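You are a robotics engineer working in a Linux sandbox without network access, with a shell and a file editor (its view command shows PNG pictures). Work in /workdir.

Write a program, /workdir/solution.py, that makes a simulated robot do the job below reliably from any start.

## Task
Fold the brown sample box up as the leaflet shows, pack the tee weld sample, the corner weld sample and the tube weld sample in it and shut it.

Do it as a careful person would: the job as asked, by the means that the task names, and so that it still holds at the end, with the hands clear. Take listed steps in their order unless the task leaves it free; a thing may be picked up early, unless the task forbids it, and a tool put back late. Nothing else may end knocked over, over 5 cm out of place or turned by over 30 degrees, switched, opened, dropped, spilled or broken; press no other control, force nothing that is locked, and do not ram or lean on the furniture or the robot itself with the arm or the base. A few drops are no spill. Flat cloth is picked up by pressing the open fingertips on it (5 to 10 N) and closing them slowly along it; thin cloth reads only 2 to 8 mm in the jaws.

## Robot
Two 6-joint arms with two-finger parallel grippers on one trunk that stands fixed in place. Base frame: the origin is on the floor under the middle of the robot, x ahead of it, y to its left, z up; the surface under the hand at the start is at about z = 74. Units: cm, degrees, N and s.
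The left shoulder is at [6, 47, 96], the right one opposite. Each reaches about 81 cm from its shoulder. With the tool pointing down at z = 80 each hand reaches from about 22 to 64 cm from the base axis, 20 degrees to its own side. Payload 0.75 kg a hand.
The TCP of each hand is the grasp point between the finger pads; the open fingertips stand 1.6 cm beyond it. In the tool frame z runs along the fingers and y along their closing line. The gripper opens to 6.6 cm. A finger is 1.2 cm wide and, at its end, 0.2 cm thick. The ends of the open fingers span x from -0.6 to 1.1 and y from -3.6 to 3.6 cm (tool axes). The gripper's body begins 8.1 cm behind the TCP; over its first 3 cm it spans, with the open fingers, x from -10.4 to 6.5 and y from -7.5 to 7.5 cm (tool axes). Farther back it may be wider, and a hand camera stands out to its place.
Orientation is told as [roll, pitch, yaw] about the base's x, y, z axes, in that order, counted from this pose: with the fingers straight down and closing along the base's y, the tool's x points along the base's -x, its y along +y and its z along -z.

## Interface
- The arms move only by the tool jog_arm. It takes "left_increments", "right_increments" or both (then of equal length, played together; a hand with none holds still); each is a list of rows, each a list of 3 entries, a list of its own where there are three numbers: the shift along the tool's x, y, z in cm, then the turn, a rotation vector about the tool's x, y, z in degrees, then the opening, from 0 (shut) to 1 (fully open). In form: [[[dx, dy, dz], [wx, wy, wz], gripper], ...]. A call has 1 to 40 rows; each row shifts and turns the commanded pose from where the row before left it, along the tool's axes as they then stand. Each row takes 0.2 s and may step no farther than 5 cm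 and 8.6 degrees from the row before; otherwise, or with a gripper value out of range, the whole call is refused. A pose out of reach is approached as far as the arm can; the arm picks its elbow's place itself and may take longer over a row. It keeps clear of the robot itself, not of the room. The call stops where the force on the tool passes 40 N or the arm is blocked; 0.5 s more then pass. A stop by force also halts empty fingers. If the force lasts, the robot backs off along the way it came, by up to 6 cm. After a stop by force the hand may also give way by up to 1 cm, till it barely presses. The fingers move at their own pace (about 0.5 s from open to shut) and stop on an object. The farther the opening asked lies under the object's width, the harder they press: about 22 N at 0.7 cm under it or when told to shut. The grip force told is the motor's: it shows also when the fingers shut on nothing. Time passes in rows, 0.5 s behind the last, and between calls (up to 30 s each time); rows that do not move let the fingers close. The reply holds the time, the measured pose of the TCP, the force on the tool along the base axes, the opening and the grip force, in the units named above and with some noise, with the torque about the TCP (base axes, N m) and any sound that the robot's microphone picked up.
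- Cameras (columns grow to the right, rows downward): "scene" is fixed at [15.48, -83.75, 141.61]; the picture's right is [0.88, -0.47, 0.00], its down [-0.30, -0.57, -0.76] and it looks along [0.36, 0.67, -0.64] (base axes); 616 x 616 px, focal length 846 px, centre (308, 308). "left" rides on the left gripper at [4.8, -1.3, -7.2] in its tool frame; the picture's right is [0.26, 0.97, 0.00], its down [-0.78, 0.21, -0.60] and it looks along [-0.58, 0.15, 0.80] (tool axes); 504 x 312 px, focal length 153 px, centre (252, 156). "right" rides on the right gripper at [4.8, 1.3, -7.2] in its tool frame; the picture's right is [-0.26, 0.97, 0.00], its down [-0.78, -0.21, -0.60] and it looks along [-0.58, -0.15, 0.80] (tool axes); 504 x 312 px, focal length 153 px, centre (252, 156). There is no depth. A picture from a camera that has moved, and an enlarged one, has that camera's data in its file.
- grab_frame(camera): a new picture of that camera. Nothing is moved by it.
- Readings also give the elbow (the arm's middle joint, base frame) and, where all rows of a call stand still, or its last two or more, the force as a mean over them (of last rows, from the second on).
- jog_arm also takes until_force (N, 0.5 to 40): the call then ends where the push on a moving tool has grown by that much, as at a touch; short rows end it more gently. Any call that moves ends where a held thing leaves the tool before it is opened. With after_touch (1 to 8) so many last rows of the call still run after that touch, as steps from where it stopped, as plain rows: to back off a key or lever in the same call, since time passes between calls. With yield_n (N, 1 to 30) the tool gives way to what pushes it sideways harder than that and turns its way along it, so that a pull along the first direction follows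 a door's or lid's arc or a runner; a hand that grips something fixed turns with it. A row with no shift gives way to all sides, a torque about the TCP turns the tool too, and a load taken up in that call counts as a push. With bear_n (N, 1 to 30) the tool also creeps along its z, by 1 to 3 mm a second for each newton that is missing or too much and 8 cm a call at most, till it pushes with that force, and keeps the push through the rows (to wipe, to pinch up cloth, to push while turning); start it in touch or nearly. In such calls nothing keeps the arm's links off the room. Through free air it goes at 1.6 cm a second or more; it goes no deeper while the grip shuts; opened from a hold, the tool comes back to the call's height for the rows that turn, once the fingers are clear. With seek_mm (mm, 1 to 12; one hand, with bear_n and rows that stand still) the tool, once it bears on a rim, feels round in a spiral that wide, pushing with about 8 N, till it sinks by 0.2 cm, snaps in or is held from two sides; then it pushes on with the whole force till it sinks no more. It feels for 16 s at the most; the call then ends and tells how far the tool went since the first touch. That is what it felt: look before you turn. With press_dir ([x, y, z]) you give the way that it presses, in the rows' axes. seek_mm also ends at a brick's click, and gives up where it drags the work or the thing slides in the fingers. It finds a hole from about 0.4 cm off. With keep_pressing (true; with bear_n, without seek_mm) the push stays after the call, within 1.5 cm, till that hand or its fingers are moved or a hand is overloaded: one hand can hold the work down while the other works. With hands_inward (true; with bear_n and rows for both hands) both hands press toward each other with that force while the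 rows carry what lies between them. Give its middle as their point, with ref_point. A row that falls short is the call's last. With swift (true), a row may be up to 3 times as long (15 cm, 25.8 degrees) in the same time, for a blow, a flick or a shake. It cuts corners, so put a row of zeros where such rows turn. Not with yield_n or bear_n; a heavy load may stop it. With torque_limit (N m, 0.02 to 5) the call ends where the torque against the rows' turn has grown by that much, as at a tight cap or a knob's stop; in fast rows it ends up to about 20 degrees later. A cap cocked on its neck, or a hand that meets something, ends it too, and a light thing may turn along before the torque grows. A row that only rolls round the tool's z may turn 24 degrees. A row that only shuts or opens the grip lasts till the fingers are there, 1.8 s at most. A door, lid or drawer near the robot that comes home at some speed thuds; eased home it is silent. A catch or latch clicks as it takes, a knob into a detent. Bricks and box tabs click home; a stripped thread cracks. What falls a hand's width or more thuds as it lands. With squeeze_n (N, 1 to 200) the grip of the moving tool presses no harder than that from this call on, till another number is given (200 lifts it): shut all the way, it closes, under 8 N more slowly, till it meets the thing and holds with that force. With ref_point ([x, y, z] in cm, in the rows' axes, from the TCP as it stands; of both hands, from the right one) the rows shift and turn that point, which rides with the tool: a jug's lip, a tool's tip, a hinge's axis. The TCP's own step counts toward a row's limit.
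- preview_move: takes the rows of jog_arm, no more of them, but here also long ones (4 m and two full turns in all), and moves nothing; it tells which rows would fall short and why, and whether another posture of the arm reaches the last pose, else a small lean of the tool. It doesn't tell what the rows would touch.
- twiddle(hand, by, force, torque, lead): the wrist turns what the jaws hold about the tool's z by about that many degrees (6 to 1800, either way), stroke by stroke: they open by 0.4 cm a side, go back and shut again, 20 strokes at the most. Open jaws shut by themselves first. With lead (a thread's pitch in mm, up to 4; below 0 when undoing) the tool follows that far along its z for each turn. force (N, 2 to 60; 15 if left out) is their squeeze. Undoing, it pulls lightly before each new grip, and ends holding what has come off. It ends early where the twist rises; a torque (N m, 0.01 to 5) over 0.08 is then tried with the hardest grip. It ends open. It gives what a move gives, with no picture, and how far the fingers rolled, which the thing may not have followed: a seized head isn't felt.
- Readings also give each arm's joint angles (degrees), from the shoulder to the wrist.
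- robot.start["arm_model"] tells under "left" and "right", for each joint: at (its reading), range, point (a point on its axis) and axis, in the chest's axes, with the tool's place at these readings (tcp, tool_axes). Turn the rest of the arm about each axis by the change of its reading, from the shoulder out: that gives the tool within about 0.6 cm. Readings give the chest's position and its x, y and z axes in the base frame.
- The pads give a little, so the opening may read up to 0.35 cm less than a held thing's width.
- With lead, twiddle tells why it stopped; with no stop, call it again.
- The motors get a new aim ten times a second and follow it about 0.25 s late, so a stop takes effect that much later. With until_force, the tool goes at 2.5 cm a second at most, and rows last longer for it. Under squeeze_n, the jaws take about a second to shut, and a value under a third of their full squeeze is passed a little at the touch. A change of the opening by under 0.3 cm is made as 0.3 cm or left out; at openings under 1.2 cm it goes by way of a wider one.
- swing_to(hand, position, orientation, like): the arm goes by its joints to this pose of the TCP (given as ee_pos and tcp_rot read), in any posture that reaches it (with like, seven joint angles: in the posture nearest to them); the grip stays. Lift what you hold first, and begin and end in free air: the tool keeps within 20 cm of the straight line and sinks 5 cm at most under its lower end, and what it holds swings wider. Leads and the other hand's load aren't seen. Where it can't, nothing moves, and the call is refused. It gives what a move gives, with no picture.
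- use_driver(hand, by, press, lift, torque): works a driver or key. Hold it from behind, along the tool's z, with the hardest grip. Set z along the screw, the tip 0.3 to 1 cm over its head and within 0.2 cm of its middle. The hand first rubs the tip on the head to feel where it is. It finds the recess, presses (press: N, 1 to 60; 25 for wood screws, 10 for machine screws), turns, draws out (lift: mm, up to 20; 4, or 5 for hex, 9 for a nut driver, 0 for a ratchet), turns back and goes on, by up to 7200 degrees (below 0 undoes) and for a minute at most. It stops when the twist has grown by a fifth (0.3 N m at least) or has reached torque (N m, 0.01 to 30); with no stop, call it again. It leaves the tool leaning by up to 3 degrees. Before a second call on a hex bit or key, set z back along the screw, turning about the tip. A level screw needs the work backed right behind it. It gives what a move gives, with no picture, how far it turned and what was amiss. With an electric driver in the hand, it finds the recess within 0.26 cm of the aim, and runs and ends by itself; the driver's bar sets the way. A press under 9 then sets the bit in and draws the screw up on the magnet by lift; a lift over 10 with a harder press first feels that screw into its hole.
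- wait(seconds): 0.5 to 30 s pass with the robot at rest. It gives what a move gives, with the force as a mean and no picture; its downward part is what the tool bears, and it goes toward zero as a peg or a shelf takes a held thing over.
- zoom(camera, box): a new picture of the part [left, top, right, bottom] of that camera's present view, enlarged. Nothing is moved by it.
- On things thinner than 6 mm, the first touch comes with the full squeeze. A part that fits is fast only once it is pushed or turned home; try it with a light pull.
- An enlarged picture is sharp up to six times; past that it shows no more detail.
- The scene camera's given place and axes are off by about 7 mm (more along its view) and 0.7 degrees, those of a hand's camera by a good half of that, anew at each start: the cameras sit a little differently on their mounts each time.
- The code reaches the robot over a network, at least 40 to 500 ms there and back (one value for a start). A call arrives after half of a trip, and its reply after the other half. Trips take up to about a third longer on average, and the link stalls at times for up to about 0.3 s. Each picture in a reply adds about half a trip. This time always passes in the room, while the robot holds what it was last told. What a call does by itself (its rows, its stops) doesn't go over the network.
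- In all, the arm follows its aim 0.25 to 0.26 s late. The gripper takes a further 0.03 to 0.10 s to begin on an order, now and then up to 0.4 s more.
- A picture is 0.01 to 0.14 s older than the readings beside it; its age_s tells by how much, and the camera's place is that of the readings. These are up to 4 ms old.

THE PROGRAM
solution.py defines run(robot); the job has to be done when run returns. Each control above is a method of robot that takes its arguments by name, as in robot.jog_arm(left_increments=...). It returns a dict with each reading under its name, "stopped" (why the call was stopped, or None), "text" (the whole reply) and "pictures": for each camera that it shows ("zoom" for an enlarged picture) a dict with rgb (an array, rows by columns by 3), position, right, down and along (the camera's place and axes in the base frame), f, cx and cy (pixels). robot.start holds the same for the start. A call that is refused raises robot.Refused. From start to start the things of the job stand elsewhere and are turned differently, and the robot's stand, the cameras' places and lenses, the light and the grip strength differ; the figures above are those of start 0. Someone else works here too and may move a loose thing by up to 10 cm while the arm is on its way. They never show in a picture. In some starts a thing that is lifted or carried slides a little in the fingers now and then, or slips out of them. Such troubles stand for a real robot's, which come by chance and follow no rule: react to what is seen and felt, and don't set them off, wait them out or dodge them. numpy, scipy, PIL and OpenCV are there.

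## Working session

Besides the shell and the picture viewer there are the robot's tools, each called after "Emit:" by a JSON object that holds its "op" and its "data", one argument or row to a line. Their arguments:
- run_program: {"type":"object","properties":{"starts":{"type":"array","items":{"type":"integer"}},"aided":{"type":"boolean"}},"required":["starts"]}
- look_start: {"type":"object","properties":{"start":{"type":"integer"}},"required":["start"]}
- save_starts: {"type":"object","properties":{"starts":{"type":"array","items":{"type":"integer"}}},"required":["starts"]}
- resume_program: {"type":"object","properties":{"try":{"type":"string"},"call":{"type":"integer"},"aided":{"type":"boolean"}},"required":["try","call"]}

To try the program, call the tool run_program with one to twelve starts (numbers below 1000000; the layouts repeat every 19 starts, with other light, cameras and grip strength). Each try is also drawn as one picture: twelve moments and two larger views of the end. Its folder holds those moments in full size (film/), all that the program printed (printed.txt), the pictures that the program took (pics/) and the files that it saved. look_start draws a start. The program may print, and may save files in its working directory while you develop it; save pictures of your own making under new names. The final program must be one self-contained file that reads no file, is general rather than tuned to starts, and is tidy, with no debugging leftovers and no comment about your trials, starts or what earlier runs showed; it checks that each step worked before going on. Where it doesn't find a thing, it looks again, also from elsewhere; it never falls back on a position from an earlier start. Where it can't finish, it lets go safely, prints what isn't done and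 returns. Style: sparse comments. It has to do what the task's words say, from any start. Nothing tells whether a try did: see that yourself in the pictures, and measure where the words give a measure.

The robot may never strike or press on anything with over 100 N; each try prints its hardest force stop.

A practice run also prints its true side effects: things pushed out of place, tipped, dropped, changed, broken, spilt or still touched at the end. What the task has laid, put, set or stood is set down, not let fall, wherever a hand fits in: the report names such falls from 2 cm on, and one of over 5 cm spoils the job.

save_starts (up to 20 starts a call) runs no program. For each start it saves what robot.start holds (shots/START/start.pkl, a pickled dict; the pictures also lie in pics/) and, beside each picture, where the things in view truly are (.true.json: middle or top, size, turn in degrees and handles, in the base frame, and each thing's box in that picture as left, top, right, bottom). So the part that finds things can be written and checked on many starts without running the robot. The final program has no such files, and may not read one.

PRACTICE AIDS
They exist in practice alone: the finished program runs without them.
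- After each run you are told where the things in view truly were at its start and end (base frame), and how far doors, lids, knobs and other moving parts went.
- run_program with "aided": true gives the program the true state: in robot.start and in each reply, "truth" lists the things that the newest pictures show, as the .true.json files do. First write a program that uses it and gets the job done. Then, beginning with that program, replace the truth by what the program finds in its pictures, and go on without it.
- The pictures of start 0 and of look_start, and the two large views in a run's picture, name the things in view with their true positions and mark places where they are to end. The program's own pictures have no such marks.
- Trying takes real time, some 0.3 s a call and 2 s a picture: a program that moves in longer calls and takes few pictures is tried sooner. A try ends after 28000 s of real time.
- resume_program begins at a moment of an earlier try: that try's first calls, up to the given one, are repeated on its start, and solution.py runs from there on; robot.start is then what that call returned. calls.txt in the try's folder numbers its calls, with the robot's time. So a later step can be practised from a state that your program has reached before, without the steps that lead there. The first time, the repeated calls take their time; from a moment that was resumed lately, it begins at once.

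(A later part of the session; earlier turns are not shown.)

```bash
cd /workdir && sed -n 1530,1800p solution.py
```

```text
    return ((0, FLAP_Y), 90) if name == 'flap' else ((name[1] * WING_X, 15.7), 90 - 90 * name[1])


def stop_way(facing, lean, towards):
    """The shut fingertips stand before the front wall."""
    return [(vec(0, y, z), tool(facing, lean, towards), 0, NO_PUSH) for y, z in ((-9.5, 4), (-6.1, 2.2))]


STOPS = Ways(stop_way, lambda facing, lean, towards: abs(towards + 90) / 100 + abs(lean - 35) / 40, range(0, 360, 45), (35, 45, 55), range(-130, -49, 20))


class Lidder(Folder):
    def carry_way(self, place, x, flip, lean):
        p, R = vec(x, -5.3, 1.6), tool(90 * flip - 90, lean, 0)
        boxes = [self.box.towards(place, t) for t in np.linspace(0, 1, 6)]
        way = [(self.box.local(box.world(p)), self.box.axes.T @ box.axes @ R, 0, NO_PUSH) for box in boxes]
        return [(p + UP * 7, R, 0.5, NO_PUSH)] + way

    def carry_plan(self, place):
        return Ways(partial(self.carry_way, place), lambda x, flip, lean: abs(x) / 10 + abs(lean) / 40, (0, -4, 4, -7, 7), FLIPS, (0, 15, -15, 30, -30))

    def carry(self, place):
        """Slides the box by its front wall to a place, or as far towards it as one grip allows."""
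        if self.box.angles['base'] > 10:
            self.lower()
        stops = [self.box.towards(place, share).place for share in (1, 0.5, 0.25)]
        place = next((stop for stop in stops if self.share(self.carry_plan(stop))), None)
        if place is None:
            raise Trouble('no hand can move the box')
        hand, *kind = self.set_up(self.carry_plan(place))
        way = self.carry_way(place, *kind)
        self.go(**{hand: [(*way[1][:2], 0.5), way[1]]}, rest=3, step=1)
        self.go(**{hand: way[1:]}, step=1, spin=4, rest=2)
        self.box = Box(place, self.box.angles)
        self.go(**{hand: [(None, None, 0.5), (), (), way[0]]})
        self.relook()

    def bend_way(self, name, skew, flip, first, peak):
        """The jaws take a wing or the flap from its edge and turn it about its crease."""
        L, t = Box((0, 0, 0), self.box.angles).frames()['lid']
        crease = L @ vec(*leaf_crease(name)[0], HALF_CARD) + t - UP * TABLE
        out, inner, along = L @ PANELS[name].away, L[:, 2], L[:, int(name != 'flap')]

        def point(a, back, low, grip):
            radial, normal = out * cos(a) + inner * sin(a), inner * cos(a) - out * sin(a)
            R = axes(-radial * cos(skew) - along * sin(skew), normal * flip)
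            return crease + 1.2 * radial - low * inner - back * R[:, 2], R, grip, NO_PUSH

        rest = 0.6 * (peak - 15)
        return ([point(first, 5, 1, 1), point(first, 0, 1, 1), point(first, 0, 1, 0.2), point(first, 0, 0.5, 0)]
                + [point(a, 0, 0.5, 0) for a in (*np.linspace(first, peak, 5)[1:], (peak + rest) / 2, rest)]
                + [point(rest, 0, 0.5, 0.6), point(rest, 5, 0.5, 0.6)])

    def bend_plan(self, name):
        skews, peaks = ((0, 20, -20, 40, -40), (85, 70)) if name == 'flap' else ((20, 30, 42, 55), (105, 85, 70))
        return (Ways(partial(self.bend_way, name), lambda skew, flip, first, peak: (peaks[0] - peak) / 60 + (first - 35) / 30 + abs(skew) / 100,
                     skews, FLIPS, (35, 45, 55), peaks), tip_holds([(0, 0.5), (4, 0.5), (-4, 0.5)], -90))

    def bend(self, name):
        if self.box.angles['base'] > 10:
            self.lower()
        hand, *kind = self.set_up(*self.bend_plan(name))
        way, self.doubts = self.bend_way(name, *kind), [any_angle(name, -24, 80)]
        self.go(**{hand: way[:2]}, free=True)
        self.go(**{hand: way[2:4]}, rest=2)
        for stretch in (way[4:8], way[8:]):
            self.go(**{hand: stretch})
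        self.relook({name: 0.6 * (kind[3] - 20)})

    def crease_way(self, name, plane):
        """The inner fingertip holds the lid on the table while the outer one leans over and folds the leaf in."""
        if name == 'flap':
            inside, steps = 3.1, ((4, SPAN), (10, 5.3), (19, 4.3), (28, 3.5), (33, 2.7), (33, 2.1))
        else:
            inside, steps = 3.8, ((4, SPAN), (9, 5.9), (17, 5), (24, 4.2), (27, 3.3), (26, 2.6), (22, 2), (15, 1.6), (7, 1.5))
        way = [plane.finger(-inside, 0.1 + plane.floor + 0.2 * sin(lean), -lean, gap, (-min(i, 2), -17), outer=False)
               for i, (lean, gap) in enumerate(steps)]
        raised = np.linspace(self.box.angles['back'] + 25, 5, 5)
        return ([(BACK_CREASE + rx(a) @ (way[0][0] - BACK_CREASE), *way[0][1:3], NO_PUSH) for a in raised] + way
                + [plane.finger(-inside, 0.2 + plane.floor + z, -lean, gap, (0, -force), outer=False)
                   for lean, gap, force, z in ((22, 3.5, 3, 0), (15, 6, 0, 0), (15, 6, 0, 8))])

    def crease_plan(self, name):
        origin, outward = leaf_crease(name)
        return plane_ways(partial(self.crease_way, name), [origin], outward, TILTS + (30, -30), slice(1, -3, 2)), None

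    def crease(self, name):
        """Wings are folded flat, so that they stand square; the flap less far, so that it will spring against the front wall."""
        hand, plane = self.set_up(self.crease_plan(name)[0])
        way, self.doubts = self.crease_way(name, plane), [STANCES, any_angle(name, 0, 120)]
        depth = 5 + (self.whim > 0.5) if name == 'flap' else 8 + (self.whim > 0)
        self.go(**{hand: way[1:5]}, step=1)
        self.go(**{hand: [way[5][:3], way[5]]}, step=0.5)
        self.box = self.box.bent({'back': 0, 'base': self.box.angles['base'] + self.box.angles['back']})
        self.go(**{hand: way[6:5 + depth]}, step=0.35, spin=3, rest=15)
        self.go(**{hand: way[-3:]})
        self.relook({name: 64 if name == 'flap' else 96})

    def lower_way(self, x, facing, lean, towards):
        R = tool(facing, lean, towards)
        way = [BACK_CREASE + rx(-a) @ (vec(x, 1.5, 0.4 + lowest(R)) - BACK_CREASE) for a in np.linspace(self.box.angles['base'] + 15, 0, 4)]
        return [(p, R, 0, NO_PUSH) for p in (way[0] + vec(0, 2, 6), *way, way[-1] + UP * 8)]

    def lower(self):
        """Tips the tray back onto its base."""
        hand, *kind = self.set_up(Ways(self.lower_way, lambda x, facing, lean, towards: lean / 30 + abs(x) / 20 + abs(sin(facing)) * 0.3,
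                                       (0, -4, 4), range(0, 360, 45), (10, 20), (45, 90, 135), check=slice(0, None, 2)))
        self.doubts = [STANCES]
        self.go(**{hand: self.lower_way(*kind)[1:]}, step=1)
        self.relook({'base': 0, 'back': self.box.angles['base']})
        if self.box.angles['base'] > 10:
            raise Trouble('the tray stays reared up')
        self.box = self.box.bent({'base': 0})

    def on_lid(self, lid, lean, facing, tilt, push):
        R = tool(facing, lean, 90) @ ry(tilt)
        p = outside('lid', 4.9, back=90, lid=lid)[0] + UP * 0.5 * abs(sin(tilt))
        return p + vec(0, cos(lean), -sin(lean)) * STRADDLE / 2, R, STRADDLE / SPAN, vec(*push)

    def shut_way(self, facing, tilt):
        """One finger draws the lid's top corner over with its slanted side, bearing down on it; the other ends up behind the back wall."""
        def corner(back, lid, lean, beyond, clear=0.):
            p = outside('lid', FLAP_Y - TOP_Y + HALF_CARD, back=back, lid=lid)[0]
            return (p - vec(0, sin(lean), cos(lean)) * beyond + vec(0, cos(lean), -sin(lean)) * (0.3 + 0.28 * beyond + clear + STRADDLE / 2),
                    tool(facing, lean, 90) @ ry(tilt), STRADDLE / SPAN, NO_PUSH)

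        back, lid = self.box.angles['back'], self.box.angles['lid']
        return [corner(back, lid, 20, -4, 2), corner(back, lid, 20, 1.5, 2), corner(60, lid + 3, 16, 1.5), corner(80, lid + 6, 4, 1.7),
                corner(91, 12, -8, 2.5), corner(91, 24, -15, 4), corner(91, 35, -17, 5.2),
                *[self.on_lid(lid, lean, facing, tilt, (0, 0, -2.5)) for lid, lean in ((45, -8), (53, 8), (58, 20), (61, 32))]]

    def tuck_way(self, lid, facing, lean, towards, aside):
        """The side of the shut fingers pushes the flap in by its edge, goes down with it and slides aside, so that the edge slips off."""
        R, way, rest = tool(facing, lean, towards), [], self.box.angles['flap']
        for flap, force in ((rest, 0), ((2 * rest + 115) / 3, 2), ((rest + 230) / 3, 3.5), (115, 4.5)):
            p = outside('flap', FLAP_END - FLAP_Y, back=89, lid=lid, flap=flap)[0] + R[:, 2] + vec(0, -0.45, 0)
            way.append((vec(*p[:2], max(p[2], 4.7)), R, 0, vec(0, force, 0)))
        way += [(vec(x * aside, y, z), R, 0, vec(along * aside, 4.5 * (y > -4), 0))
                for x, y, z, along in ((0, -3.9, 4.7, 0), (1.5, -3.9, 4.9, 4), (2.5, -5.4, 5.6, 0), (2.5, -9, 7, 0))]
        return [(way[0][0] + vec(0, -y, z), R, 0, NO_PUSH) for y, z in ((4, 1), (1.2, 0))] + way

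    def shut_plan(self):
        return (Ways(partial(self.tuck_way, 62), lambda facing, lean, towards, aside: abs(towards + 90) / 100 + 0.3 * abs(sin(facing)) + lean / 40,
                     range(0, 360, 45), (20, 30, 40), range(-130, -49, 20), SIDES, check=[0, 2, 4, 6, 7, 9]),
                Ways(self.shut_way, lambda facing, tilt: abs(tilt) / 40, *SHUT_KINDS), True)

    def stop_plan(self, kinds=SHUT_KINDS):
        return Ways(self.shut_way, lambda facing, tilt: 0, *kinds), STOPS, True

    def shut(self):
        """One hand draws the lid over and presses it down; the other first keeps the box from sliding, then tucks the flap in."""
        other, tuck_kind, kind = self.agree(*self.shut_plan())
        hand = OTHER[other]
        stop = stop_way(*self.agree(*self.stop_plan(zip(kind)), [hand])[2])
        self.hover(**{hand: self.shut_way(*kind)[0], other: stop[0]})
        if self.relook() > 2:
            raise Trouble('the box has moved')
        way, self.doubts = self.shut_way(*kind), [LID_STANCES]
        self.go(**{other: stop[1]}, step=0.8)
        self.go(**{hand: way[1:] + [(None, None, None, (0, -2, -2.5))]}, step=0.7, spin=4)
        self.go(**{other: stop[0]})
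        self.box = self.box.bent({'back': 91, 'lid': 62})
        self.hover(**{other: self.tuck_way(62, *tuck_kind)[0]})
        rest = self.box.angles['flap']
        moved = self.relook()
        self.box, self.doubts = self.box.bent({'flap': rest}), [LID_STANCES, any_angle('flap', 20, 110)]
        if moved > 3 or not 132 < self.box.angles['back'] + self.box.angles['lid'] < 166:
            raise Trouble('the lid does not stand ready for the flap to go in')
        tuck = self.tuck_way(self.box.angles['back'] + self.box.angles['lid'] - 89, *tuck_kind)
        self.go(**{other: tuck[1:6]}, step=0.5, rest=1)
        self.go(**{hand: [self.on_lid(80, 32, *kind, (0, -3, -force)) for force in (8, 13, 18)], other: tuck[6]}, step=0.3, rest=3)
        self.go(**{other: tuck[7]}, step=0.3, rest=2)
        self.go(**{other: tuck[8:]}, step=0.7)
        self.go(**{hand: self.on_lid(91, 32, *kind, (0, 0, -5))}, step=0.3, rest=3)
        self.go(**{hand: [(None, None, None, NO_PUSH), (way[-1][0] + vec(0, 1, 12),)]})
        self.rig.wait(5)
        self.relook({'back': 88, 'lid': 94, 'flap': 84})


# ---------------------------------------------------------------- the samples

SLOTS = {'tee': (-5, 0.3), 'corner': (0, 0.3), 'tube': (5, 0.3)}
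JAWS = {'tee': (0.1, 2.4), 'corner': (0.1, 2.4), 'tube': (1.8, 4.6)}
GRIP_TILTS = [(a, 0) for a in (0, 15, -15, 28, -28, 40, -40)] + list(product((0, 20, -20), (9, -9, 18, -18)))
STEEP_TILTS = [(52, 0), (-52, 0)]
DETOURS = [[]] + [[(x * s, y) for x, y in stops[first:]] for s in SIDES for first in (0, 1)
                  for stops in ([(13.8, 24), (13.8, 7), (9, 0.5)], [(19, 18), (19, 0)])]


class Packer(Lidder):
    def carry_line(self, name, goal, via):
        """The places (x, y, yaw), in the box's axes, by which a sample gets to a goal."""
        start = vec(*self.box.local((*self.samples[name][:2], TABLE))[:2], wrap(self.samples[name][2] - self.box.place[2]))
        stops, t = np.array([start[:2], *via, goal[:2]]), np.linspace(0, 1, 12)
        along = np.r_[0, np.cumsum(length(np.diff(stops, axis=0)) + 0.01)]
        return np.stack([*(np.interp(t * along[-1], along, c) for c in stops.T), start[2] + (goal[2] - start[2]) * t], 1)

    def transfer_way(self, name, course, turned, tilt):
        """The jaws take a sample by its upright part and carry it low, round the lid and over the wall."""
        R, way = tool(turned) @ ry(tilt[0]), []
        low, line = 0.85 + lowest(R), self.carry_line(name, *course)
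        skews = tilt[1] * np.linspace(1, -2, len(line)).clip(0)
        for (x, y, _), A, skew, S in zip(line, rz(line[:, 2]), skews, rx(skews)):
            high = (5 if self.locked and abs(x) < 20 and abs(y) < 17 else 2.8) + abs(skew) / 20
            way.append((vec(x, y, low + high) + A[:, 1] * SAMPLES[name][2], A @ R @ S, 0, NO_PUSH))
        first, last = ((vec(*p[:2], low + abs(R[2, 1]) * JAWS[name][1] / 4), R, JAWS[name][1] / SPAN, NO_PUSH) for p, R, _, _ in (way[0], way[-1]))
        return [(first[0] + UP * 7, *first[1:]), first, *way, last]

    def plan_transfer(self, name, goals, vias):
        def clear(course):
            load = np.array([(*self.box.world((x, y, 5.8)), 4) for x, y, _ in self.carry_line(name, *course)])
            return self.inland(load).min() > min(2, *self.inland(load[[0, -1]])) - 0.5 - 2.5 * self.whim and apart(load[1:], np.r_[lid, self.leaflet]) > 0

        best, walls, lid = (-np.inf, None), self.card_balls(above=1), self.card_balls(above=4.6)
        courses = list(filter(clear, product(goals, vias)))
        if not courses:
            return None
        ways = Ways(partial(self.transfer_way, name), lambda course, turned, tilt: abs(tilt[0]) / 14 + abs(tilt[1]) / 8 + len(course[1]) / 6,
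                    courses, range(0, 360, 45 if name == 'tube' else 180), GRIP_TILTS + STEEP_TILTS * (self.whim > 1))
        ways.cost += length(np.diff(ways.p, axis=1)).sum(1) / 40 + length(np.diff(ways.R[..., 0], axis=1)).sum(1) / 5
        for hand in HANDS:
            other = self.rig[OTHER[hand]]
            idle = other.balls(other.solve(*self.aside(other.name)[:2]), 1)
            kinds, bodies, margins = self.postures(hand, ways)
            scores = np.minimum(margins, 3) - ways.cost[kinds] - self.whim * self.rng.random(len(kinds))
            for i in np.argsort(-scores):
                if scores[i] > best[0]:
                    balls = np.linspace(bodies[i, :-1, 0], bodies[i, 1:, 0], 3, endpoint=False)
                    gap = min(apart(balls, lid).min() - 0.5, apart(balls[..., 6:, :], walls).min(), apart(balls, idle).min() - 1)
                    if gap > 0:
                        best = max(best, (scores[i] + min(gap - 2, 0), (hand, ways.kinds[kinds[i]])), key=lambda b: b[0])
        return best[1]

    def peer(self, hand, spot, askew):
        """A hand's goal above a spot, its jaws turned as near as may be to a bearing."""
        ways = Ways(lambda facing, lean, towards: [(self.box.local(vec(*spot[:2], TABLE + 10)), self.box.axes.T @ tool(facing, lean, towards), 1, NO_PUSH)],
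                    lambda facing, lean, towards: lean / 25 + abs(sin(facing - askew)) * 2, range(0, 360, 20), (0, 20, 40), range(0, 360, 45))
        kinds, bodies, margins = self.postures(hand, ways)
        if len(kinds):
            arm = self.rig[hand]
            turned = np.abs(arm.solve(self.box.world(ways.p[kinds, 0]), self.box.axes @ ways.R[kinds, 0]) - arm.q).max(1)
            margins = np.minimum(margins, apart(bodies[:, 0, 0], self.card_balls(above=1)))
            return ways.way(*ways.kinds[kinds[(np.minimum(margins, 3) - ways.cost[kinds] - turned / 200).argmax()]])[0]

    def search(self, name):
        """Looks for a sample round its last known place, then all over the table."""
        last = self.samples.pop(name, None)
        spots = [] if last is None else [last]
        for spot in spots + [(32, 25), (32, -25), (48, 18), (48, -18), (35, 0), (55, 0), (30, 42), (30, -42), (50, -38)]:
            hand, views = HANDS[int(spot[1] < 0)], []
            for askew in (0, 90):
                goal = self.peer(hand, spot, askew)
                if goal:
                    self.hover(**{hand: (goal[0] + UP * 5, *goal[1:]), OTHER[hand]: self.local_aside(OTHER[hand])})
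                    views.append(self.view(hand))
            if name in self.spot_samples(views + [self.view('scene')], name):
                return
        raise Trouble('the %s sample is not to be found' % name)

    def elbow_room(self, name, spots, card):
        """How far spots lie from whatever a sample should not touch, and how far from the nearer shoulder."""
        things = [(card, 6.3), (self.leaflet, 9)] + [(place[None], 8) for other, place in self.samples.items() if other != name]
        slack = np.min([gap_to(points, spots) - gap for points, gap in things] + [self.inland(spots) - 4.5, spots[:, 0] - 24], 0)
        return slack, gap_to(np.array([arm.shoulder for arm in self.rig.arms.values()]), spots)

    def nudge_plan(self, name):
        def way(heading, facing, lean, towards):
            R, ahead = tool(heading + facing, lean, heading + towards), bearing(heading)
            p = self.box.local(start + bearing(yaw + 90) * SAMPLES[name][2]) + UP * (0.8 + lowest(R)) - ahead * (2.3 + 1.1 * (name == 'tube'))
            return [(p + ahead * far + UP * z, R, 0.2, NO_PUSH) for far, z in ((0, 7), (0, 0), (8.5, 0), (7.5, 0), (7.5, 7))]
```

```bash
cd /workdir && sed -n 1800,2070p solution.py
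```

```text
        start, yaw = vec(*self.samples[name][:2], TABLE), self.samples[name][2]
        headings = yaw + (np.arange(0, 360, 20) if name == 'tube' else vec(65, 90, 115, -65, -90, -115))
        slack, reach = self.elbow_room(name, start + 7 * rz(headings)[..., 0], self.box.spots())
        headings = headings[np.argsort(np.abs(reach - 42) - 3 * np.minimum(slack, 0))[:3]] - self.box.place[2]
        return Ways(way, lambda heading, facing, lean, towards: lean / 20 + abs(sin(facing)) + (heading != headings[0]),
                    headings, range(0, 360, 45), (10, 25, 40, 55), range(0, 360, 30), check=slice(3))

    def nudge(self, name):
        """Pushes a sample that no hand can grip where it lies some way along the table."""
        ways = self.nudge_plan(name)
        choice = self.share(ways)
        if not choice:
            raise Trouble('no hand can reach the %s sample' % name)
        hand, way = choice[1], ways.way(*choice[2])
        self.let_go()
        self.hover(**{hand: way[0], OTHER[hand]: self.local_aside(OTHER[hand])})
        self.go(**{hand: way[1:]}, step=0.8)
        self.samples[name][:2] += 7 * bearing(choice[2][0] + self.box.place[2])[:2]
        self.search(name)

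    def transfer(self, name, choice):
        if not choice:
            return self.nudge(name)
        (hand, kind), expected = choice, self.samples[name]
        arm, way = self.rig[hand], self.transfer_way(name, *kind)
        self.let_go()
        self.hover(**{hand: self.peer(hand, expected, expected[2] + 90) or way[0], OTHER[hand]: self.local_aside(OTHER[hand])})
        views = [self.view(hand)]
        self.hover(**{hand: (*way[0][:2], 0.8)})
        if name not in self.spot_samples(views + [self.view(hand)], name, 16):
            return self.search(name)
        place, period = self.samples[name], {'tee': 180, 'corner': 360, 'tube': 90}[name]
        place[2] -= period * np.round((place[2] - expected[2]) / period)
        if Box(place).off(expected) > 4:
            return
        way, (x, y, yaw) = self.transfer_way(name, *kind), kind[0][0]
        self.go(**{hand: [(way[1][0] + UP * 3, *way[1][1:]), way[1]]}, free=True)
        self.go(**{hand: (None, None, 0)}, rest=3)
        self.rig.carrying = hand
        self.handled.discard(name)
        try:
            for leg, step in ((way[2], 1), (way[3:-1], 1.6), ((way[-1][0] + UP * 1.2,), 1), ((way[-1][0] + UP * 0.1 + UP * 0.2 * bool(self.locked),), 0.5)):
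                if arm.gap < JAWS[name][0]:
                    raise Trouble('the %s sample is not in the jaws' % name)
                self.go(**{hand: leg}, step=step, free=step > 0.5)
        except Trouble:
            if arm.gap > JAWS[name][0]:
                k = 2 + np.argmin([length(point[0][:2] - self.tip(hand)[:2]) for point in way[2:-1]])
                self.go(**{hand: way[k:1:-1] + [(way[1][0] + UP * 0.1,)]}, step=1)
            self.samples[name] = vec(*arm.pose()[0][:2], place[2])
            raise
        self.rig.carrying = None
        self.handled.add(name)
        self.samples[name] = vec(*self.box.world((x, y, 0))[:2], self.box.place[2] + yaw)
        self.go(**{hand: [(None, None, way[-1][2] * 0.85), (), (), (way[-1][0] + UP * 9,)]})
        self.go(**{hand: (None, None, 0.8)})
        if name not in self.spot_samples([self.view(hand)], name, 16):
            self.search(name)

    def packed(self, name):
        if name not in self.samples or name not in self.handled:
            return False
        x, y, yaw = self.samples[name]
        corners = self.box.local(vec(x, y, TABLE) + sample_parts(name)[0] @ rz(-yaw))
        return (np.abs(corners[:, :2] - (0, 0.2)) < (8.2, 4.2)).all()

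    def plan_rest(self, name, swept, liking):
        """The way to the best liked of the free spots that lie clear of the card."""
        spots, yaw = GRID[::5, ::5].reshape(-1, 3), wrap(self.samples[name][2] - self.box.place[2])
        slack, reach = self.elbow_room(name, spots, swept)
        slack = np.min([slack, reach - 22, 65 - reach], 0)
        costs = gap_to(liking[None], spots) - 5 * np.minimum(slack, 2) + 2 * np.maximum(reach - 56, 0)
        spots = spots[slack > 0][np.argsort(costs[slack > 0])]
        for i in range(0, min(len(spots), 64), 8):
            choice = self.plan_transfer(name, [(*self.box.local(spot)[:2], yaw + twist) for spot in spots[i:i + 8] for twist in (0, 60, -60)], [[]])
            if choice:
                return choice

    def pack(self, name):
        """Takes a sample to its place in the box or, if no hand can do that, to a spot nearer to it."""
        if name not in self.samples:
            return self.search(name)
        self.relook()
        goals = [(*SLOTS[name], yaw) for yaw in range(-270, 271, 90 if name == 'tube' else 180)]
        nearer = self.box.origin + bearing(self.rng.uniform(0, 360)) * 20 * (self.whim > 1.5)
        self.transfer(name, self.plan_transfer(name, goals, DETOURS) or self.plan_rest(name, self.box.spots(), nearer))

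    def in_the_way(self, name, swept):
        return name not in self.samples or gap_to(swept, self.samples[name]) < 5.5 - self.whim

    def park(self, name, swept):
        """Sets a sample down clear of where the card will be."""
        if name not in self.samples:
            return self.search(name)
        self.transfer(name, self.plan_rest(name, swept, self.samples[name]))

# ---------------------------------------------------------------- the whole job

FEET = {stage: [(s * x, y, 0) for x, y in points for s in SIDES] for stage, points in {
    'ears': [(15, -2), (15, 2), (7, -4)], 'front': [(9, -8.5)], 'roll': [(9, -7.5)],
    'back': [(6, -3.5), (6, 20)], 'leaves': [(6, -3.5), (6, 20)], 'lid': [(6, -5.5)]}.items()}


class Job(Packer):
    def choose_place(self, stage, angles, liked, plans):
        """Notes the place nearest to the liked one where the table bears the box and the hands can do a stage's steps."""
        now, best = self.box, (-np.inf, None)
        self.box = Box(now.place, angles)
        plans = [plan() for plan in plans]
        changes = np.array(list(product(np.arange(-12, 12.1, 1.5), np.arange(-18, 18.1, 1.5), range(-24, 25, 6))))
        for cost, place in sorted(zip(length(changes / (7, 7, 20)), liked + changes), key=lambda c: c[0]):
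            if 2 - cost <= best[0]:
                break
            self.box = Box(place, angles)
            if self.inland(self.box.world(FEET[stage])).min() > 0 and apart(self.card_balls(), self.leaflet) > 1:
                margin = 2
                for i, plan in enumerate(plans):
                    margin = min(margin, (self.share(*plan) or [-np.inf])[0])
                    if margin - cost <= best[0]:
                        plans.insert(0, plans.pop(i))
                        break
                else:
                    best = (margin - cost, place)
        self.box = now
        if best[1] is None:
            raise Trouble('there is no room to fold the box')
        self.places[stage] = best[1]

    def plan_places(self, side=1):
        """Where each stage is done: with the lid pointing ahead and to the left or, failing that, to the right."""
        def liked(x, y, yaw):
            return vec(x, y * side, 90 + side * (yaw - 90))

        tray = {**WALLS, **TRAY}
        try:
            self.choose_place('ears', {**WALLS, **dict.fromkeys(EARS, -30)}, liked(37.5, -5, -42),
                              [partial(self.side_plan, s) for s in SIDES] + [partial(self.ear_plan, name) for name in EARS])
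            self.choose_place('front', WALLS, liked(42, 0, -52), [partial(self.tilt_plan, 'front')])
            self.choose_place('roll', {**WALLS, 'front': 44}, liked(39.5, -2.5, -44), [self.roll_plan, self.right_plan])
            self.choose_place('back', tray, liked(38, 0, -36), [partial(self.tilt_plan, 'back')])
            self.choose_place('leaves', {**tray, 'back': 42}, liked(34, -6, -36),
                              [partial(plan, name) for plan in (self.bend_plan, self.crease_plan) for name in LEAVES])
            self.choose_place('lid', {**tray, 'back': 40, 'flap': 60, **dict.fromkeys(LEAVES[:2], 95)}, liked(35, -1, -33), [self.shut_plan, self.stop_plan])
        except Trouble:
            if side < 0:
                raise
            self.plan_places(-1)

    def placed(self, stage, within):
        return self.box.off(self.places[stage]) < (within if self.inland(self.box.world(FEET[stage])).min() > -1 else 1.3)

    def bring(self, stage, within):
        """Drags or carries the box to the place for a stage, unless it is near enough."""
        for strokes in range(14):
            if self.placed(stage, within):
                return
            (self.carry if self.locked else self.drag)(self.places[stage])
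            within = max(1.3, 0.3 * strokes)
        raise Trouble('the box does not come to its place')

    def insist(self, what, step, done, stage=None, tries=4):
        """Repeats a step until it has worked: after trouble from a fresh look, and at another place if this one is cramped."""
        cramped, within = None, 3
        for attempt in range(tries):
            if not self.doubts and done():
                break
            self.whim = 0.4 * attempt
            try:
                if self.doubts:
                    self.relook()
                if stage and cramped:
                    self.choose_place(stage, self.box.angles, self.box.place, [lambda: cramped.plan])
                if stage and not done():
                    self.bring(stage, 0 if cramped else within)
                cramped, within = None, 3
                if not done():
                    step()
            except Trouble as trouble:
                print('Trouble in trying to %s: %s.' % (what, trouble))
                cramped, within = trouble if isinstance(trouble, Cramped) else None, 1.5
                self.recover()
        failed, self.whim = self.doubts or not done(), 0
        if failed:
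            raise Trouble('could not ' + what)

    def settle(self, stage):
        self.insist('bring the box within reach', partial(self.bring, stage, 1.3), partial(self.placed, stage, 1.3))

    def clear_the_way(self):
        stops = [self.box.place, *self.drag_stops(self.places['ears']), *self.places.values()]
        swept = np.concatenate([Box(a).towards(b, t).bent(TRAY if i >= len(stops) - 4 else {}).spots()[::2]
                                for i, (a, b) in enumerate(zip(stops, stops[1:])) for t in np.linspace(0, 1, 9)])
        for name in SAMPLES:
            self.insist('put the %s sample aside' % name, partial(self.park, name, swept), lambda: not self.in_the_way(name, swept), tries=8)

    def reached(self, name, angle):
        return lambda: self.box.angles[name] > angle

    def prepare(self):
        self.find_things()
        views = self.take_stock(4)
        self.table = table_sides(views)
        self.spot_samples(views)
        self.plan_places()
        self.clear_the_way()
        self.settle('ears')
        self.take_stock(4)

    def fold_sides(self):
        for s in SIDES:
            self.insist('fold a side up', partial(self.fold_side, s), lambda: ('side', s) in self.creased and self.box.angles['side', s] > 74,
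                        'ears', tries=9)
        for name in EARS:
            self.insist('fold an ear in', partial(self.fold_ear, name), self.reached(name, 62), 'ears', tries=6)

    def fold_front(self):
        self.insist('raise the front wall', partial(self.raise_wall, 'front'), self.reached('front', 30), 'front', tries=5)
        self.insist('lock the front wall', self.lock_front, lambda: self.locked, 'roll', tries=7)

    def lock_front(self):
        self.right_sides()
        self.roll_front()

    def fold_back(self):
        self.insist('raise the back wall', partial(self.raise_wall, 'back'), lambda: self.box.angles['back'] + self.box.angles['base'] > 33, 'back')

    def fold_leaf(self, name):
        (self.bend if self.box.angles[name] < 24 else self.crease)(name)

    def fold_leaves(self):
        for least in ((24, 24, 24), (90, 90, 50)):
            for name, angle in zip(LEAVES, least):
                self.insist('fold the wings and the flap', partial(self.fold_leaf, name), self.reached(name, angle), 'leaves', tries=5)

    def pack_all(self):
        self.insist('set the tray down', self.lower, lambda: self.box.angles['base'] < 10)
        self.settle('lid')
        for name in [*SAMPLES] * 2:
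            self.insist('pack the %s sample' % name, partial(self.pack, name), partial(self.packed, name), tries=9)

    def shut_lid(self):
        self.insist('shut the lid', self.shut, lambda: self.box.angles['back'] + self.box.angles['lid'] > 166, 'lid')
        self.withdraw()


STAGES = {'finding the things': Job.prepare, 'folding the sides and ears': Job.fold_sides, 'locking the front wall': Job.fold_front,
          'raising the back wall': Job.fold_back, 'folding the wings and the flap': Job.fold_leaves,
          'packing the samples': Job.pack_all, 'shutting the lid': Job.shut_lid}


def run(robot):
    job, left = Job(robot), list(STAGES)
    try:
        while left:
            STAGES[left[0]](job)
            left.pop(0)
    except Exception as trouble:
        print('Gave up: %s. Not done: %s.' % (trouble, ', '.join(left)))
        try:
            job.withdraw()
        except Trouble:
            print('The hands could not draw back fully.')
```

```bash
cd /workdir && cp solution.py dev/final_v3.py && cp -r src src_v12 && md5sum solution.py
```

```text
049f3ebae7ac7d5ec31e855e00fce602  solution.py
```

Emit:
{"op": "run_program", "data": {
  "starts": [4000,4001,4002,4003,4004,4005,4006,4007,4008,4009,4010,4011]
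}}

```text
start 4000: the program ran to its end; ended at 801 s after 496 calls; force stops 1, the hardest at 40 N; side effects: none; picture: runs/119_start4000/film.png
truly, at the start (base frame, cm): brown sample box middle [40.6, 12.9, 74.1], turned -64.0 degrees; tee weld sample middle [35.9, 34.5, 75.0], turned 124.0 degrees; brown sample box inside top [40.7, 13.0, 74.3], turned -64.0 degrees; corner weld sample middle [24.6, 31.6, 75.0], turned -96.0 degrees; tube weld sample middle [52.8, -5.5, 75.0], turned -95.0 degrees; brown sample box left side middle [35.7, 22.9, 74.1], turned to 0.0 degrees (shut 90.0, open 0.0); brown sample box left back ear middle [42.5, 26.2, 74.1], turned to 0.0 degrees (shut 90.0, open 0.0); brown sample box left front ear middle [28.8, 19.5, 74.1], turned to -0.0 degrees (shut 90.0, open 0.0); brown sample box inner wall middle [29.6, 7.6, 74.1], turned to 0.0 degrees (shut 90.0, open 0.0); brown sample box left lid wing middle [49.7, 28.5, 74.1], turned to 0.0 degrees (shut 90.0, open 0.0); brown sample box wall top middle [31.6, 8.6, 74.1], turned to -0.0 degrees (shut 90.0, open 0.0); brown sample box front wall middle [33.7, 9.6, 74.1], turned to -0.0 degrees (shut 90.0, open 0.0); brown sample box right front ear middle [38.4, -0.5, 74.1], turned to -0.0 degrees (shut 90.0, open 0.0); sample box leaflet middle [62.1, 42.7, 87.3], turned -39.0 degrees; brown sample box right side middle [45.4, 2.9, 74.1], turned to 0.0 degrees (shut 90.0, open 0.0); brown sample box back wall middle [47.4, 16.2, 74.1], turned to -0.0 degrees (shut 90.0, open 0.0)
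truly, at the end (base frame, cm): brown sample box inside top [36.1, 0.2, 74.3], turned -38.0 degrees; brown sample box left side middle [28.8, 5.7, 76.1], turned to 91.6 degrees (shut 90.0, open 0.0); brown sample box wall top middle [32.7, -4.1, 78.1], turned to 81.8 degrees (shut 90.0, open 0.0); brown sample box front wall middle [32.5, -4.4, 76.1], turned to 89.3 degrees (shut 90.0, open 0.0); brown sample box inner wall middle [32.9, -3.8, 76.2], turned to 97.1 degrees (shut 90.0, open 0.0); brown sample box lid flap middle [33.2, -3.5, 76.1], turned to 84.0 degrees (shut 90.0, open 0.0); brown sample box back wall middle [39.6, 4.6, 76.1], turned to 87.1 degrees (shut 90.0, open 0.0); brown sample box right side middle [43.2, -5.5, 76.1], turned to 91.1 degrees (shut 90.0, open 0.0); brown sample box right lid wing middle [43.1, -4.8, 76.4], turned to 93.4 degrees (shut 90.0, open 0.0); brown sample box lid middle [36.4, 0.6, 77.8], turned to 95.4 degrees (shut 90.0, open 0.0); sample box leaflet middle [62.1, 42.7, 87.3], turned -39.0 degrees
truly, parts that move: brown sample box left side turns from 90 (shut) to 0 (open) degrees: 0 at the start, -0.1 to 154.3 on the way, 91.6 at the end; brown sample box left back ear turns from 90 (shut) to 0 (open) degrees: 0 at the start, -58.7 to 172 on the way, 99.7 at the end; brown sample box left front ear turns from 90 (shut) to 0 (open) degrees: -0 at the start, -58.7 to 164.9 on the way, 89.5 at the end; brown sample box inner wall turns from 90 (shut) to 0 (open) degrees: 0 at the start, 0 to 104.2 on the way, 97.1 at the end; brown sample box left lid wing turns from 90 (shut) to 0 (open) degrees: 0 at the start, 0 to 172 on the way, 97.8 at the end; brown sample box wall top turns from 90 (shut) to 0 (open) degrees: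 -0 at the start, -0 to 98.7 on the way, 81.8 at the end; brown sample box front wall turns from 90 (shut) to 0 (open) degrees: -0 at the start, -0.3 to 91.6 on the way, 89.3 at the end; brown sample box right front ear turns from 90 (shut) to 0 (open) degrees: -0 at the start, -53.7 to 163.9 on the way, 89.5 at the end
Trouble in trying to fold a side up: a hand was stopped: stopped in row 5 (left hand): the force on the tool passed its limit at 40 N (the readings are from after the stop); the commanded pose is now the measured one.

start 4001: the program ran to its end; ended at 768 s after 476 calls; force stops 0; side effects: none; picture: runs/119_start4001/film.png
truly, at the start (base frame, cm): brown sample box middle [37.8, 10.4, 74.1], turned -56.0 degrees; tee weld sample middle [35.7, 30.4, 75.0], turned 58.0 degrees; brown sample box inside top [38.0, 10.4, 74.3], turned -56.0 degrees; corner weld sample middle [25.5, 32.5, 75.0], turned -79.0 degrees; tube weld sample middle [52.6, -7.5, 75.0], turned 123.0 degrees; brown sample box right front ear middle [37.6, -3.2, 74.1], turned to -0.0 degrees (shut 90.0, open 0.0); brown sample box wall top middle [29.6, 4.8, 74.1], turned to -0.0 degrees (shut 90.0, open 0.0); brown sample box inner wall middle [27.7, 3.6, 74.1], turned to 0.0 degrees (shut 90.0, open 0.0); brown sample box front wall middle [31.5, 6.1, 74.1], turned to -0.0 degrees (shut 90.0, open 0.0); brown sample box right side middle [44.0, 1.1, 74.1], turned to 0.0 degrees (shut 90.0, open 0.0); brown sample box left lid wing middle [44.7, 27.1, 74.1], turned to 0.0 degrees (shut 90.0, open 0.0); brown sample box left back ear middle [38.0, 23.8, 74.1], turned to 0.0 degrees (shut 90.0, open 0.0); brown sample box right back ear middle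 [50.3, 5.3, 74.1], turned to 0.0 degrees (shut 90.0, open 0.0); brown sample box back wall middle [44.2, 14.6, 74.1], turned to -0.0 degrees (shut 90.0, open 0.0); brown sample box left front ear middle [25.2, 15.3, 74.1], turned to -0.0 degrees (shut 90.0, open 0.0); brown sample box left side middle [31.7, 19.6, 74.1], turned to 0.0 degrees (shut 90.0, open 0.0)
truly, at the end (base frame, cm): brown sample box inside top [33.2, -0.6, 74.3], turned -39.0 degrees; brown sample box wall top middle [29.8, -4.9, 78.1], turned to 80.4 degrees (shut 90.0, open 0.0); brown sample box left lid wing middle [26.8, 5.0, 76.4], turned to 96.7 degrees (shut 90.0, open 0.0); brown sample box left side middle [26.0, 5.0, 76.1], turned to 91.4 degrees (shut 90.0, open 0.0); brown sample box front wall middle [29.6, -5.2, 76.1], turned to 89.3 degrees (shut 90.0, open 0.0); brown sample box inner wall middle [30.0, -4.6, 76.3], turned to 98.4 degrees (shut 90.0, open 0.0); brown sample box right side middle [40.2, -6.5, 76.1], turned to 89.9 degrees (shut 90.0, open 0.0); brown sample box right lid wing middle [40.1, -5.7, 76.4], turned to 96.3 degrees (shut 90.0, open 0.0); brown sample box back wall middle [36.7, 3.7, 76.1], turned to 87.1 degrees (shut 90.0, open 0.0); brown sample box lid middle [33.6, -0.2, 77.8], turned to 95.4 degrees (shut 90.0, open 0.0); sample box leaflet middle [69.9, 34.8, 87.3], turned -38.0 degrees
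truly, parts that move: brown sample box right front ear turns from 90 (shut) to 0 (open) degrees: -0 at the start, -66 to 165.3 on the way, 89.5 at the end; brown sample box wall top turns from 90 (shut) to 0 (open) degrees: -0 at the start, -0 to 98.4 on the way, 80.4 at the end; brown sample box inner wall turns from 90 (shut) to 0 (open) degrees: 0 at the start, 0 to 110.2 on the way, 98.4 at the end; brown sample box front wall turns from 90 (shut) to 0 (open) degrees: -0 at the start, -0 to 91.5 on the way, 89.3 at the end; brown sample box right side turns from 90 (shut) to 0 (open) degrees: 0 at the start, 0 to 157.4 on the way, 89.9 at the end; brown sample box left lid wing turns from 90 (shut) to 0 (open) degrees: 0 at the start, 0 to 171.2 on the way, 96.7 at the end; brown sample box left back ear turns from 90 (shut) to 0 (open) degrees: 0 at the start, -66.8 to 172 on the way, 99.7 at the end; brown sample box right back ear turns from 90 (shut) to 0 (open) degrees: 0 at the start, -66 to 172 on the way, 100.6 at the end

start 4002: the program ran to its end; ended at 856 s after 508 calls; force stops 0; side effects: none; picture: runs/119_start4002/film.png
truly, at the start (base frame, cm): brown sample box middle [46.5, -2.7, 74.1], turned 75.0 degrees; tee weld sample middle [27.7, 23.3, 75.0], turned -3.0 degrees; brown sample box inside top [46.3, -2.7, 74.3], turned 75.0 degrees; corner weld sample middle [43.9, 33.5, 75.0], turned -1.0 degrees; tube weld sample middle [29.0, -13.8, 75.0], turned 9.0 degrees; brown sample box left back ear middle [36.3, -11.5, 74.1], turned to 0.0 degrees (shut 90.0, open 0.0); brown sample box left lid wing middle [29.4, -8.6, 74.1], turned to 0.0 degrees (shut 90.0, open 0.0); brown sample box back wall middle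 [39.1, -0.8, 74.1], turned to -0.0 degrees (shut 90.0, open 0.0); brown sample box lid middle [32.2, 1.1, 74.1], turned to -0.0 degrees (shut 90.0, open 0.0); brown sample box left side middle [43.6, -13.5, 74.1], turned to 0.0 degrees (shut 90.0, open 0.0); brown sample box lid flap middle [25.8, 2.8, 74.1], turned to 0.0 degrees (shut 90.0, open 0.0); brown sample box right lid wing middle [34.6, 10.9, 74.1], turned to 0.0 degrees (shut 90.0, open 0.0); brown sample box right back ear middle [42.0, 9.9, 74.1], turned to 0.0 degrees (shut 90.0, open 0.0); brown sample box left front ear middle [51.1, -15.4, 74.1], turned to -0.0 degrees (shut 90.0, open 0.0); brown sample box front wall middle [53.8, -4.7, 74.1], turned to -0.0 degrees (shut 90.0, open 0.0); brown sample box right side middle [49.3, 8.0, 74.1], turned to 0.0 degrees (shut 90.0, open 0.0)
truly, at the end (base frame, cm): brown sample box inside top [35.2, -3.2, 74.3], turned -39.0 degrees; brown sample box wall top middle [31.7, -7.5, 78.1], turned to 80.2 degrees (shut 90.0, open 0.0); brown sample box front wall middle [31.5, -7.8, 76.1], turned to 89.3 degrees (shut 90.0, open 0.0); brown sample box inner wall middle [32.0, -7.2, 76.3], turned to 98.6 degrees (shut 90.0, open 0.0); brown sample box right side middle [42.2, -9.1, 76.1], turned to 89.8 degrees (shut 90.0, open 0.0); brown sample box left side middle [28.0, 2.4, 76.1], turned to 91.6 degrees (shut 90.0, open 0.0); brown sample box lid middle [35.5, -2.8, 77.8], turned to 96.0 degrees (shut 90.0, open 0.0); brown sample box back wall middle [38.7, 1.1, 76.1], turned to 87.1 degrees (shut 90.0, open 0.0)
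truly, parts that move: brown sample box left back ear turns from 90 (shut) to 0 (open) degrees: 0 at the start, -69.8 to 172 on the way, 99.8 at the end; brown sample box left lid wing turns from 90 (shut) to 0 (open) degrees: 0 at the start, 0 to 172 on the way, 97.7 at the end; brown sample box back wall turns from 90 (shut) to 0 (open) degrees: -0 at the start, -1.3 to 91.1 on the way, 87.1 at the end; brown sample box lid turns from 90 (shut) to 0 (open) degrees: -0 at the start, -5.4 to 96 on the way, 96 at the end; brown sample box left side turns from 90 (shut) to 0 (open) degrees: 0 at the start, -0.1 to 157.7 on the way, 91.6 at the end; brown sample box lid flap turns from 90 (shut) to 0 (open) degrees: 0 at the start, 0 to 113 on the way, 83.4 at the end; brown sample box right lid wing turns from 90 (shut) to 0 (open) degrees: 0 at the start, 0 to 172 on the way, 97.7 at the end; brown sample box right back ear turns from 90 (shut) to 0 (open) degrees: 0 at the start, -22.8 to 172 on the way, 99.2 at the end

start 4003: the program ran to its end; ended at 926 s after 585 calls; force stops 0; side effects: none; picture: runs/119_start4003/film.png
truly, at the start (base frame, cm): brown sample box middle [37.6, -10.2, 74.1], turned -102.0 degrees; tee weld sample middle [37.3, 15.7, 75.0], turned -55.0 degrees; brown sample box inside top [37.8, -10.3, 74.3], turned -102.0 degrees; corner weld sample middle [51.5, 9.7, 75.0], turned 161.0 degrees; tube weld sample middle [38.7, -29.1, 75.0], turned -5.0 degrees; brown sample box right side middle [35.3, -21.1, 74.1], turned to 0.0 degrees (shut 90.0, open 0.0); brown sample box right back ear middle [42.6, -22.7, 74.1], turned to 0.0 degrees (shut 90.0, open 0.0); brown sample box right front ear middle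 [27.7, -19.4, 74.1], turned to -0.0 degrees (shut 90.0, open 0.0); brown sample box left front ear middle [32.4, 2.3, 74.1], turned to -0.0 degrees (shut 90.0, open 0.0); brown sample box back wall middle [45.1, -11.8, 74.1], turned to -0.0 degrees (shut 90.0, open 0.0); brown sample box front wall middle [30.2, -8.6, 74.1], turned to -0.0 degrees (shut 90.0, open 0.0); brown sample box right lid wing middle [50.1, -23.3, 74.1], turned to 0.0 degrees (shut 90.0, open 0.0); brown sample box left side middle [40.0, 0.6, 74.1], turned to 0.0 degrees (shut 90.0, open 0.0); brown sample box wall top middle [27.9, -8.1, 74.1], turned to -0.0 degrees (shut 90.0, open 0.0); brown sample box inner wall middle [25.7, -7.6, 74.1], turned to -0.0 degrees (shut 90.0, open 0.0); brown sample box lid middle [52.0, -13.4, 74.1], turned to -0.0 degrees (shut 90.0, open 0.0)
truly, at the end (base frame, cm): brown sample box inside top [33.7, 1.4, 74.3], turned -29.0 degrees; brown sample box left side middle [25.7, 5.7, 76.1], turned to 89.7 degrees (shut 90.0, open 0.0); brown sample box wall top middle [31.0, -3.4, 78.1], turned to 81.2 degrees (shut 90.0, open 0.0); brown sample box back wall middle [36.5, 6.3, 76.1], turned to 86.9 degrees (shut 90.0, open 0.0); brown sample box front wall middle [30.9, -3.7, 76.1], turned to 89.3 degrees (shut 90.0, open 0.0); brown sample box inner wall middle [31.2, -3.1, 76.2], turned to 97.7 degrees (shut 90.0, open 0.0); brown sample box lid middle [34.0, 1.9, 77.9], turned to 94.9 degrees (shut 90.0, open 0.0); brown sample box right side middle [41.6, -3.2, 76.1], turned to 91.7 degrees (shut 90.0, open 0.0)
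truly, parts that move: brown sample box right side turns from 90 (shut) to 0 (open) degrees: 0 at the start, 0 to 158.7 on the way, 91.7 at the end; brown sample box right back ear turns from 90 (shut) to 0 (open) degrees: 0 at the start, -72.5 to 172 on the way, 94.4 at the end; brown sample box right front ear turns from 90 (shut) to 0 (open) degrees: -0 at the start, -72.5 to 165.2 on the way, 89.5 at the end; brown sample box left front ear turns from 90 (shut) to 0 (open) degrees: -0 at the start, -50.7 to 165.1 on the way, 89.5 at the end; brown sample box back wall turns from 90 (shut) to 0 (open) degrees: -0 at the start, -0.2 to 90.8 on the way, 86.9 at the end; brown sample box front wall turns from 90 (shut) to 0 (open) degrees: -0 at the start, -0.3 to 91.6 on the way, 89.3 at the end; brown sample box right lid wing turns from 90 (shut) to 0 (open) degrees: 0 at the start, 0 to 172 on the way, 98.2 at the end; brown sample box left side turns from 90 (shut) to 0 (open) degrees: 0 at the start, 0 to 151.9 on the way, 89.7 at the end
Trouble in trying to fold a side up: a hand was stopped: stopped in row 3 (right hand): the arm was blocked (hand on something outside); the commanded pose is now the measured one.

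start 4004: the program ran to its end; ended at 893 s after 545 calls; force stops 0; side effects: none; picture: runs/119_start4004/film.png
truly, at the start (base frame, cm): brown sample box middle [39.4, -1.7, 74.1], turned 58.0 degrees; tee weld sample middle [52.8, 22.2, 75.0], turned 81.0 degrees; brown sample box inside top [39.3, -1.6, 74.3], turned 58.0 degrees; corner weld sample middle [34.3, 20.8, 75.0], turned 90.0 degrees; tube weld sample middle [44.7, -22.8, 75.0], turned 49.0 degrees; brown sample box left front ear middle [40.2, -15.2, 74.1], turned to 0.0 degrees (shut 90.0, open 0.0); brown sample box left side middle [33.6, -11.2, 74.1], turned to 0.0 degrees (shut 90.0, open 0.0); brown sample box right back ear middle [38.8, 11.7, 74.1], turned to 0.0 degrees (shut 90.0, open 0.0); brown sample box right lid wing middle [32.0, 14.7, 74.1], turned to 0.0 degrees (shut 90.0, open 0.0); brown sample box front wall middle [45.9, -5.7, 74.1], turned to -0.0 degrees (shut 90.0, open 0.0); brown sample box wall top middle [47.9, -6.9, 74.1], turned to -0.0 degrees (shut 90.0, open 0.0); brown sample box left back ear middle [27.2, -7.2, 74.1], turned to 0.0 degrees (shut 90.0, open 0.0); brown sample box inner wall middle [49.8, -8.1, 74.1], turned to -0.0 degrees (shut 90.0, open 0.0); brown sample box right side middle [45.3, 7.7, 74.1], turned to 0.0 degrees (shut 90.0, open 0.0); brown sample box back wall middle [32.9, 2.3, 74.1], turned to -0.0 degrees (shut 90.0, open 0.0); brown sample box lid middle [26.9, 6.0, 74.1], turned to -0.0 degrees (shut 90.0, open 0.0)
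truly, at the end (base frame, cm): brown sample box inside top [36.2, -2.4, 74.3], turned -36.0 degrees; brown sample box wall top middle [33.0, -6.9, 78.1], turned to 80.2 degrees (shut 90.0, open 0.0); brown sample box front wall middle [32.8, -7.2, 76.1], turned to 89.3 degrees (shut 90.0, open 0.0); brown sample box inner wall middle [33.2, -6.6, 76.3], turned to 98.6 degrees (shut 90.0, open 0.0); brown sample box right side middle [43.6, -7.9, 76.1], turned to 89.8 degrees (shut 90.0, open 0.0); brown sample box left side middle [28.8, 2.8, 76.1], turned to 91.6 degrees (shut 90.0, open 0.0); brown sample box lid middle [36.5, -2.0, 77.8], turned to 95.4 degrees (shut 90.0, open 0.0); brown sample box back wall middle [39.5, 2.1, 76.1], turned to 87.1 degrees (shut 90.0, open 0.0)
truly, parts that move: brown sample box left front ear turns from 90 (shut) to 0 (open) degrees: 0 at the start, -72 to 166.4 on the way, 89.5 at the end; brown sample box left side turns from 90 (shut) to 0 (open) degrees: 0 at the start, 0 to 158.8 on the way, 91.6 at the end; brown sample box right back ear turns from 90 (shut) to 0 (open) degrees: 0 at the start, -20.5 to 172 on the way, 98.1 at the end; brown sample box right lid wing turns from 90 (shut) to 0 (open) degrees: 0 at the start, 0 to 172 on the way, 97.8 at the end; brown sample box front wall turns from 90 (shut) to 0 (open) degrees: -0 at the start, -0.2 to 91.7 on the way, 89.3 at the end; brown sample box wall top turns from 90 (shut) to 0 (open) degrees: -0 at the start, -0 to 98.7 on the way, 80.2 at the end; brown sample box left back ear turns from 90 (shut) to 0 (open) degrees: 0 at the start, -72 to 172 on the way, 98.2 at the end; brown sample box inner wall turns from 90 (shut) to 0 (open) degrees: -0 at the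 start, -0 to 101 on the way, 98.6 at the end

start 4005: the program ran to its end; ended at 903 s after 497 calls; force stops 0; side effects: none; picture: runs/119_start4005/film.png
truly, at the start (base frame, cm): brown sample box middle [40.6, -12.4, 74.1], turned -102.0 degrees; tee weld sample middle [41.3, 22.4, 75.0], turned 65.0 degrees; brown sample box inside top [40.7, -12.5, 74.3], turned -102.0 degrees; corner weld sample middle [41.3, 11.2, 75.0], turned -83.0 degrees; tube weld sample middle [30.3, -27.7, 75.0], turned 121.0 degrees; brown sample box left front ear middle [35.3, 0.0, 74.1], turned to -0.0 degrees (shut 90.0, open 0.0); brown sample box right side middle [38.2, -23.3, 74.1], turned to 0.0 degrees (shut 90.0, open 0.0); brown sample box left side middle [42.9, -1.6, 74.1], turned to 0.0 degrees (shut 90.0, open 0.0); brown sample box right back ear middle [45.6, -24.9, 74.1], turned to 0.0 degrees (shut 90.0, open 0.0); brown sample box right front ear middle [30.7, -21.7, 74.1], turned to -0.0 degrees (shut 90.0, open 0.0); brown sample box right lid wing middle [53.1, -25.4, 74.1], turned to 0.0 degrees (shut 90.0, open 0.0); brown sample box wall top middle [30.9, -10.4, 74.1], turned to -0.0 degrees (shut 90.0, open 0.0); brown sample box inner wall middle [28.7, -9.9, 74.1], turned to 0.0 degrees (shut 90.0, open 0.0); brown sample box front wall middle [33.1, -10.9, 74.1], turned to -0.0 degrees (shut 90.0, open 0.0); brown sample box back wall middle [48.0, -14.0, 74.1], turned to -0.0 degrees (shut 90.0, open 0.0); brown sample box left back ear middle [50.2, -3.2, 74.1], turned to 0.0 degrees (shut 90.0, open 0.0)
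truly, at the end (base frame, cm): brown sample box inside top [34.6, -2.4, 74.3], turned -36.0 degrees; brown sample box wall top middle [31.4, -6.9, 78.1], turned to 80.2 degrees (shut 90.0, open 0.0); brown sample box front wall middle [31.2, -7.1, 76.1], turned to 89.3 degrees (shut 90.0, open 0.0); brown sample box inner wall middle [31.6, -6.6, 76.3], turned to 98.6 degrees (shut 90.0, open 0.0); brown sample box right side middle [42.0, -7.8, 76.1], turned to 89.9 degrees (shut 90.0, open 0.0); brown sample box lid middle [34.9, -1.9, 77.7], turned to 96.2 degrees (shut 90.0, open 0.0); brown sample box left side middle [27.1, 2.8, 76.1], turned to 90.0 degrees (shut 90.0, open 0.0); brown sample box back wall middle [37.9, 2.2, 76.1], turned to 87.2 degrees (shut 90.0, open 0.0)
truly, parts that move: brown sample box left front ear turns from 90 (shut) to 0 (open) degrees: -0 at the start, -59.1 to 163 on the way, 89.5 at the end; brown sample box right side turns from 90 (shut) to 0 (open) degrees: 0 at the start, -0.1 to 143.9 on the way, 89.9 at the end; brown sample box left side turns from 90 (shut) to 0 (open) degrees: 0 at the start, -0.2 to 154.4 on the way, 90 at the end; brown sample box right back ear turns from 90 (shut) to 0 (open) degrees: 0 at the start, -22.5 to 172 on the way, 101.8 at the end; brown sample box right front ear turns from 90 (shut) to 0 (open) degrees: -0 at the start, -22.5 to 167.3 on the way, 89.5 at the end; brown sample box right lid wing turns from 90 (shut) to 0 (open) degrees: 0 at the start, 0 to 172 on the way, 97.4 at the end; brown sample box wall top turns from 90 (shut) to 0 (open) degrees: -0 at the start, -0 to 98.3 on the way, 80.2 at the end; brown sample box inner wall turns from 90 (shut) to 0 (open) degrees: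 0 at the start, 0 to 111 on the way, 98.6 at the end

start 4006: the program ran to its end; ended at 909 s after 492 calls; force stops 0; side effects: none; picture: runs/119_start4006/film.png
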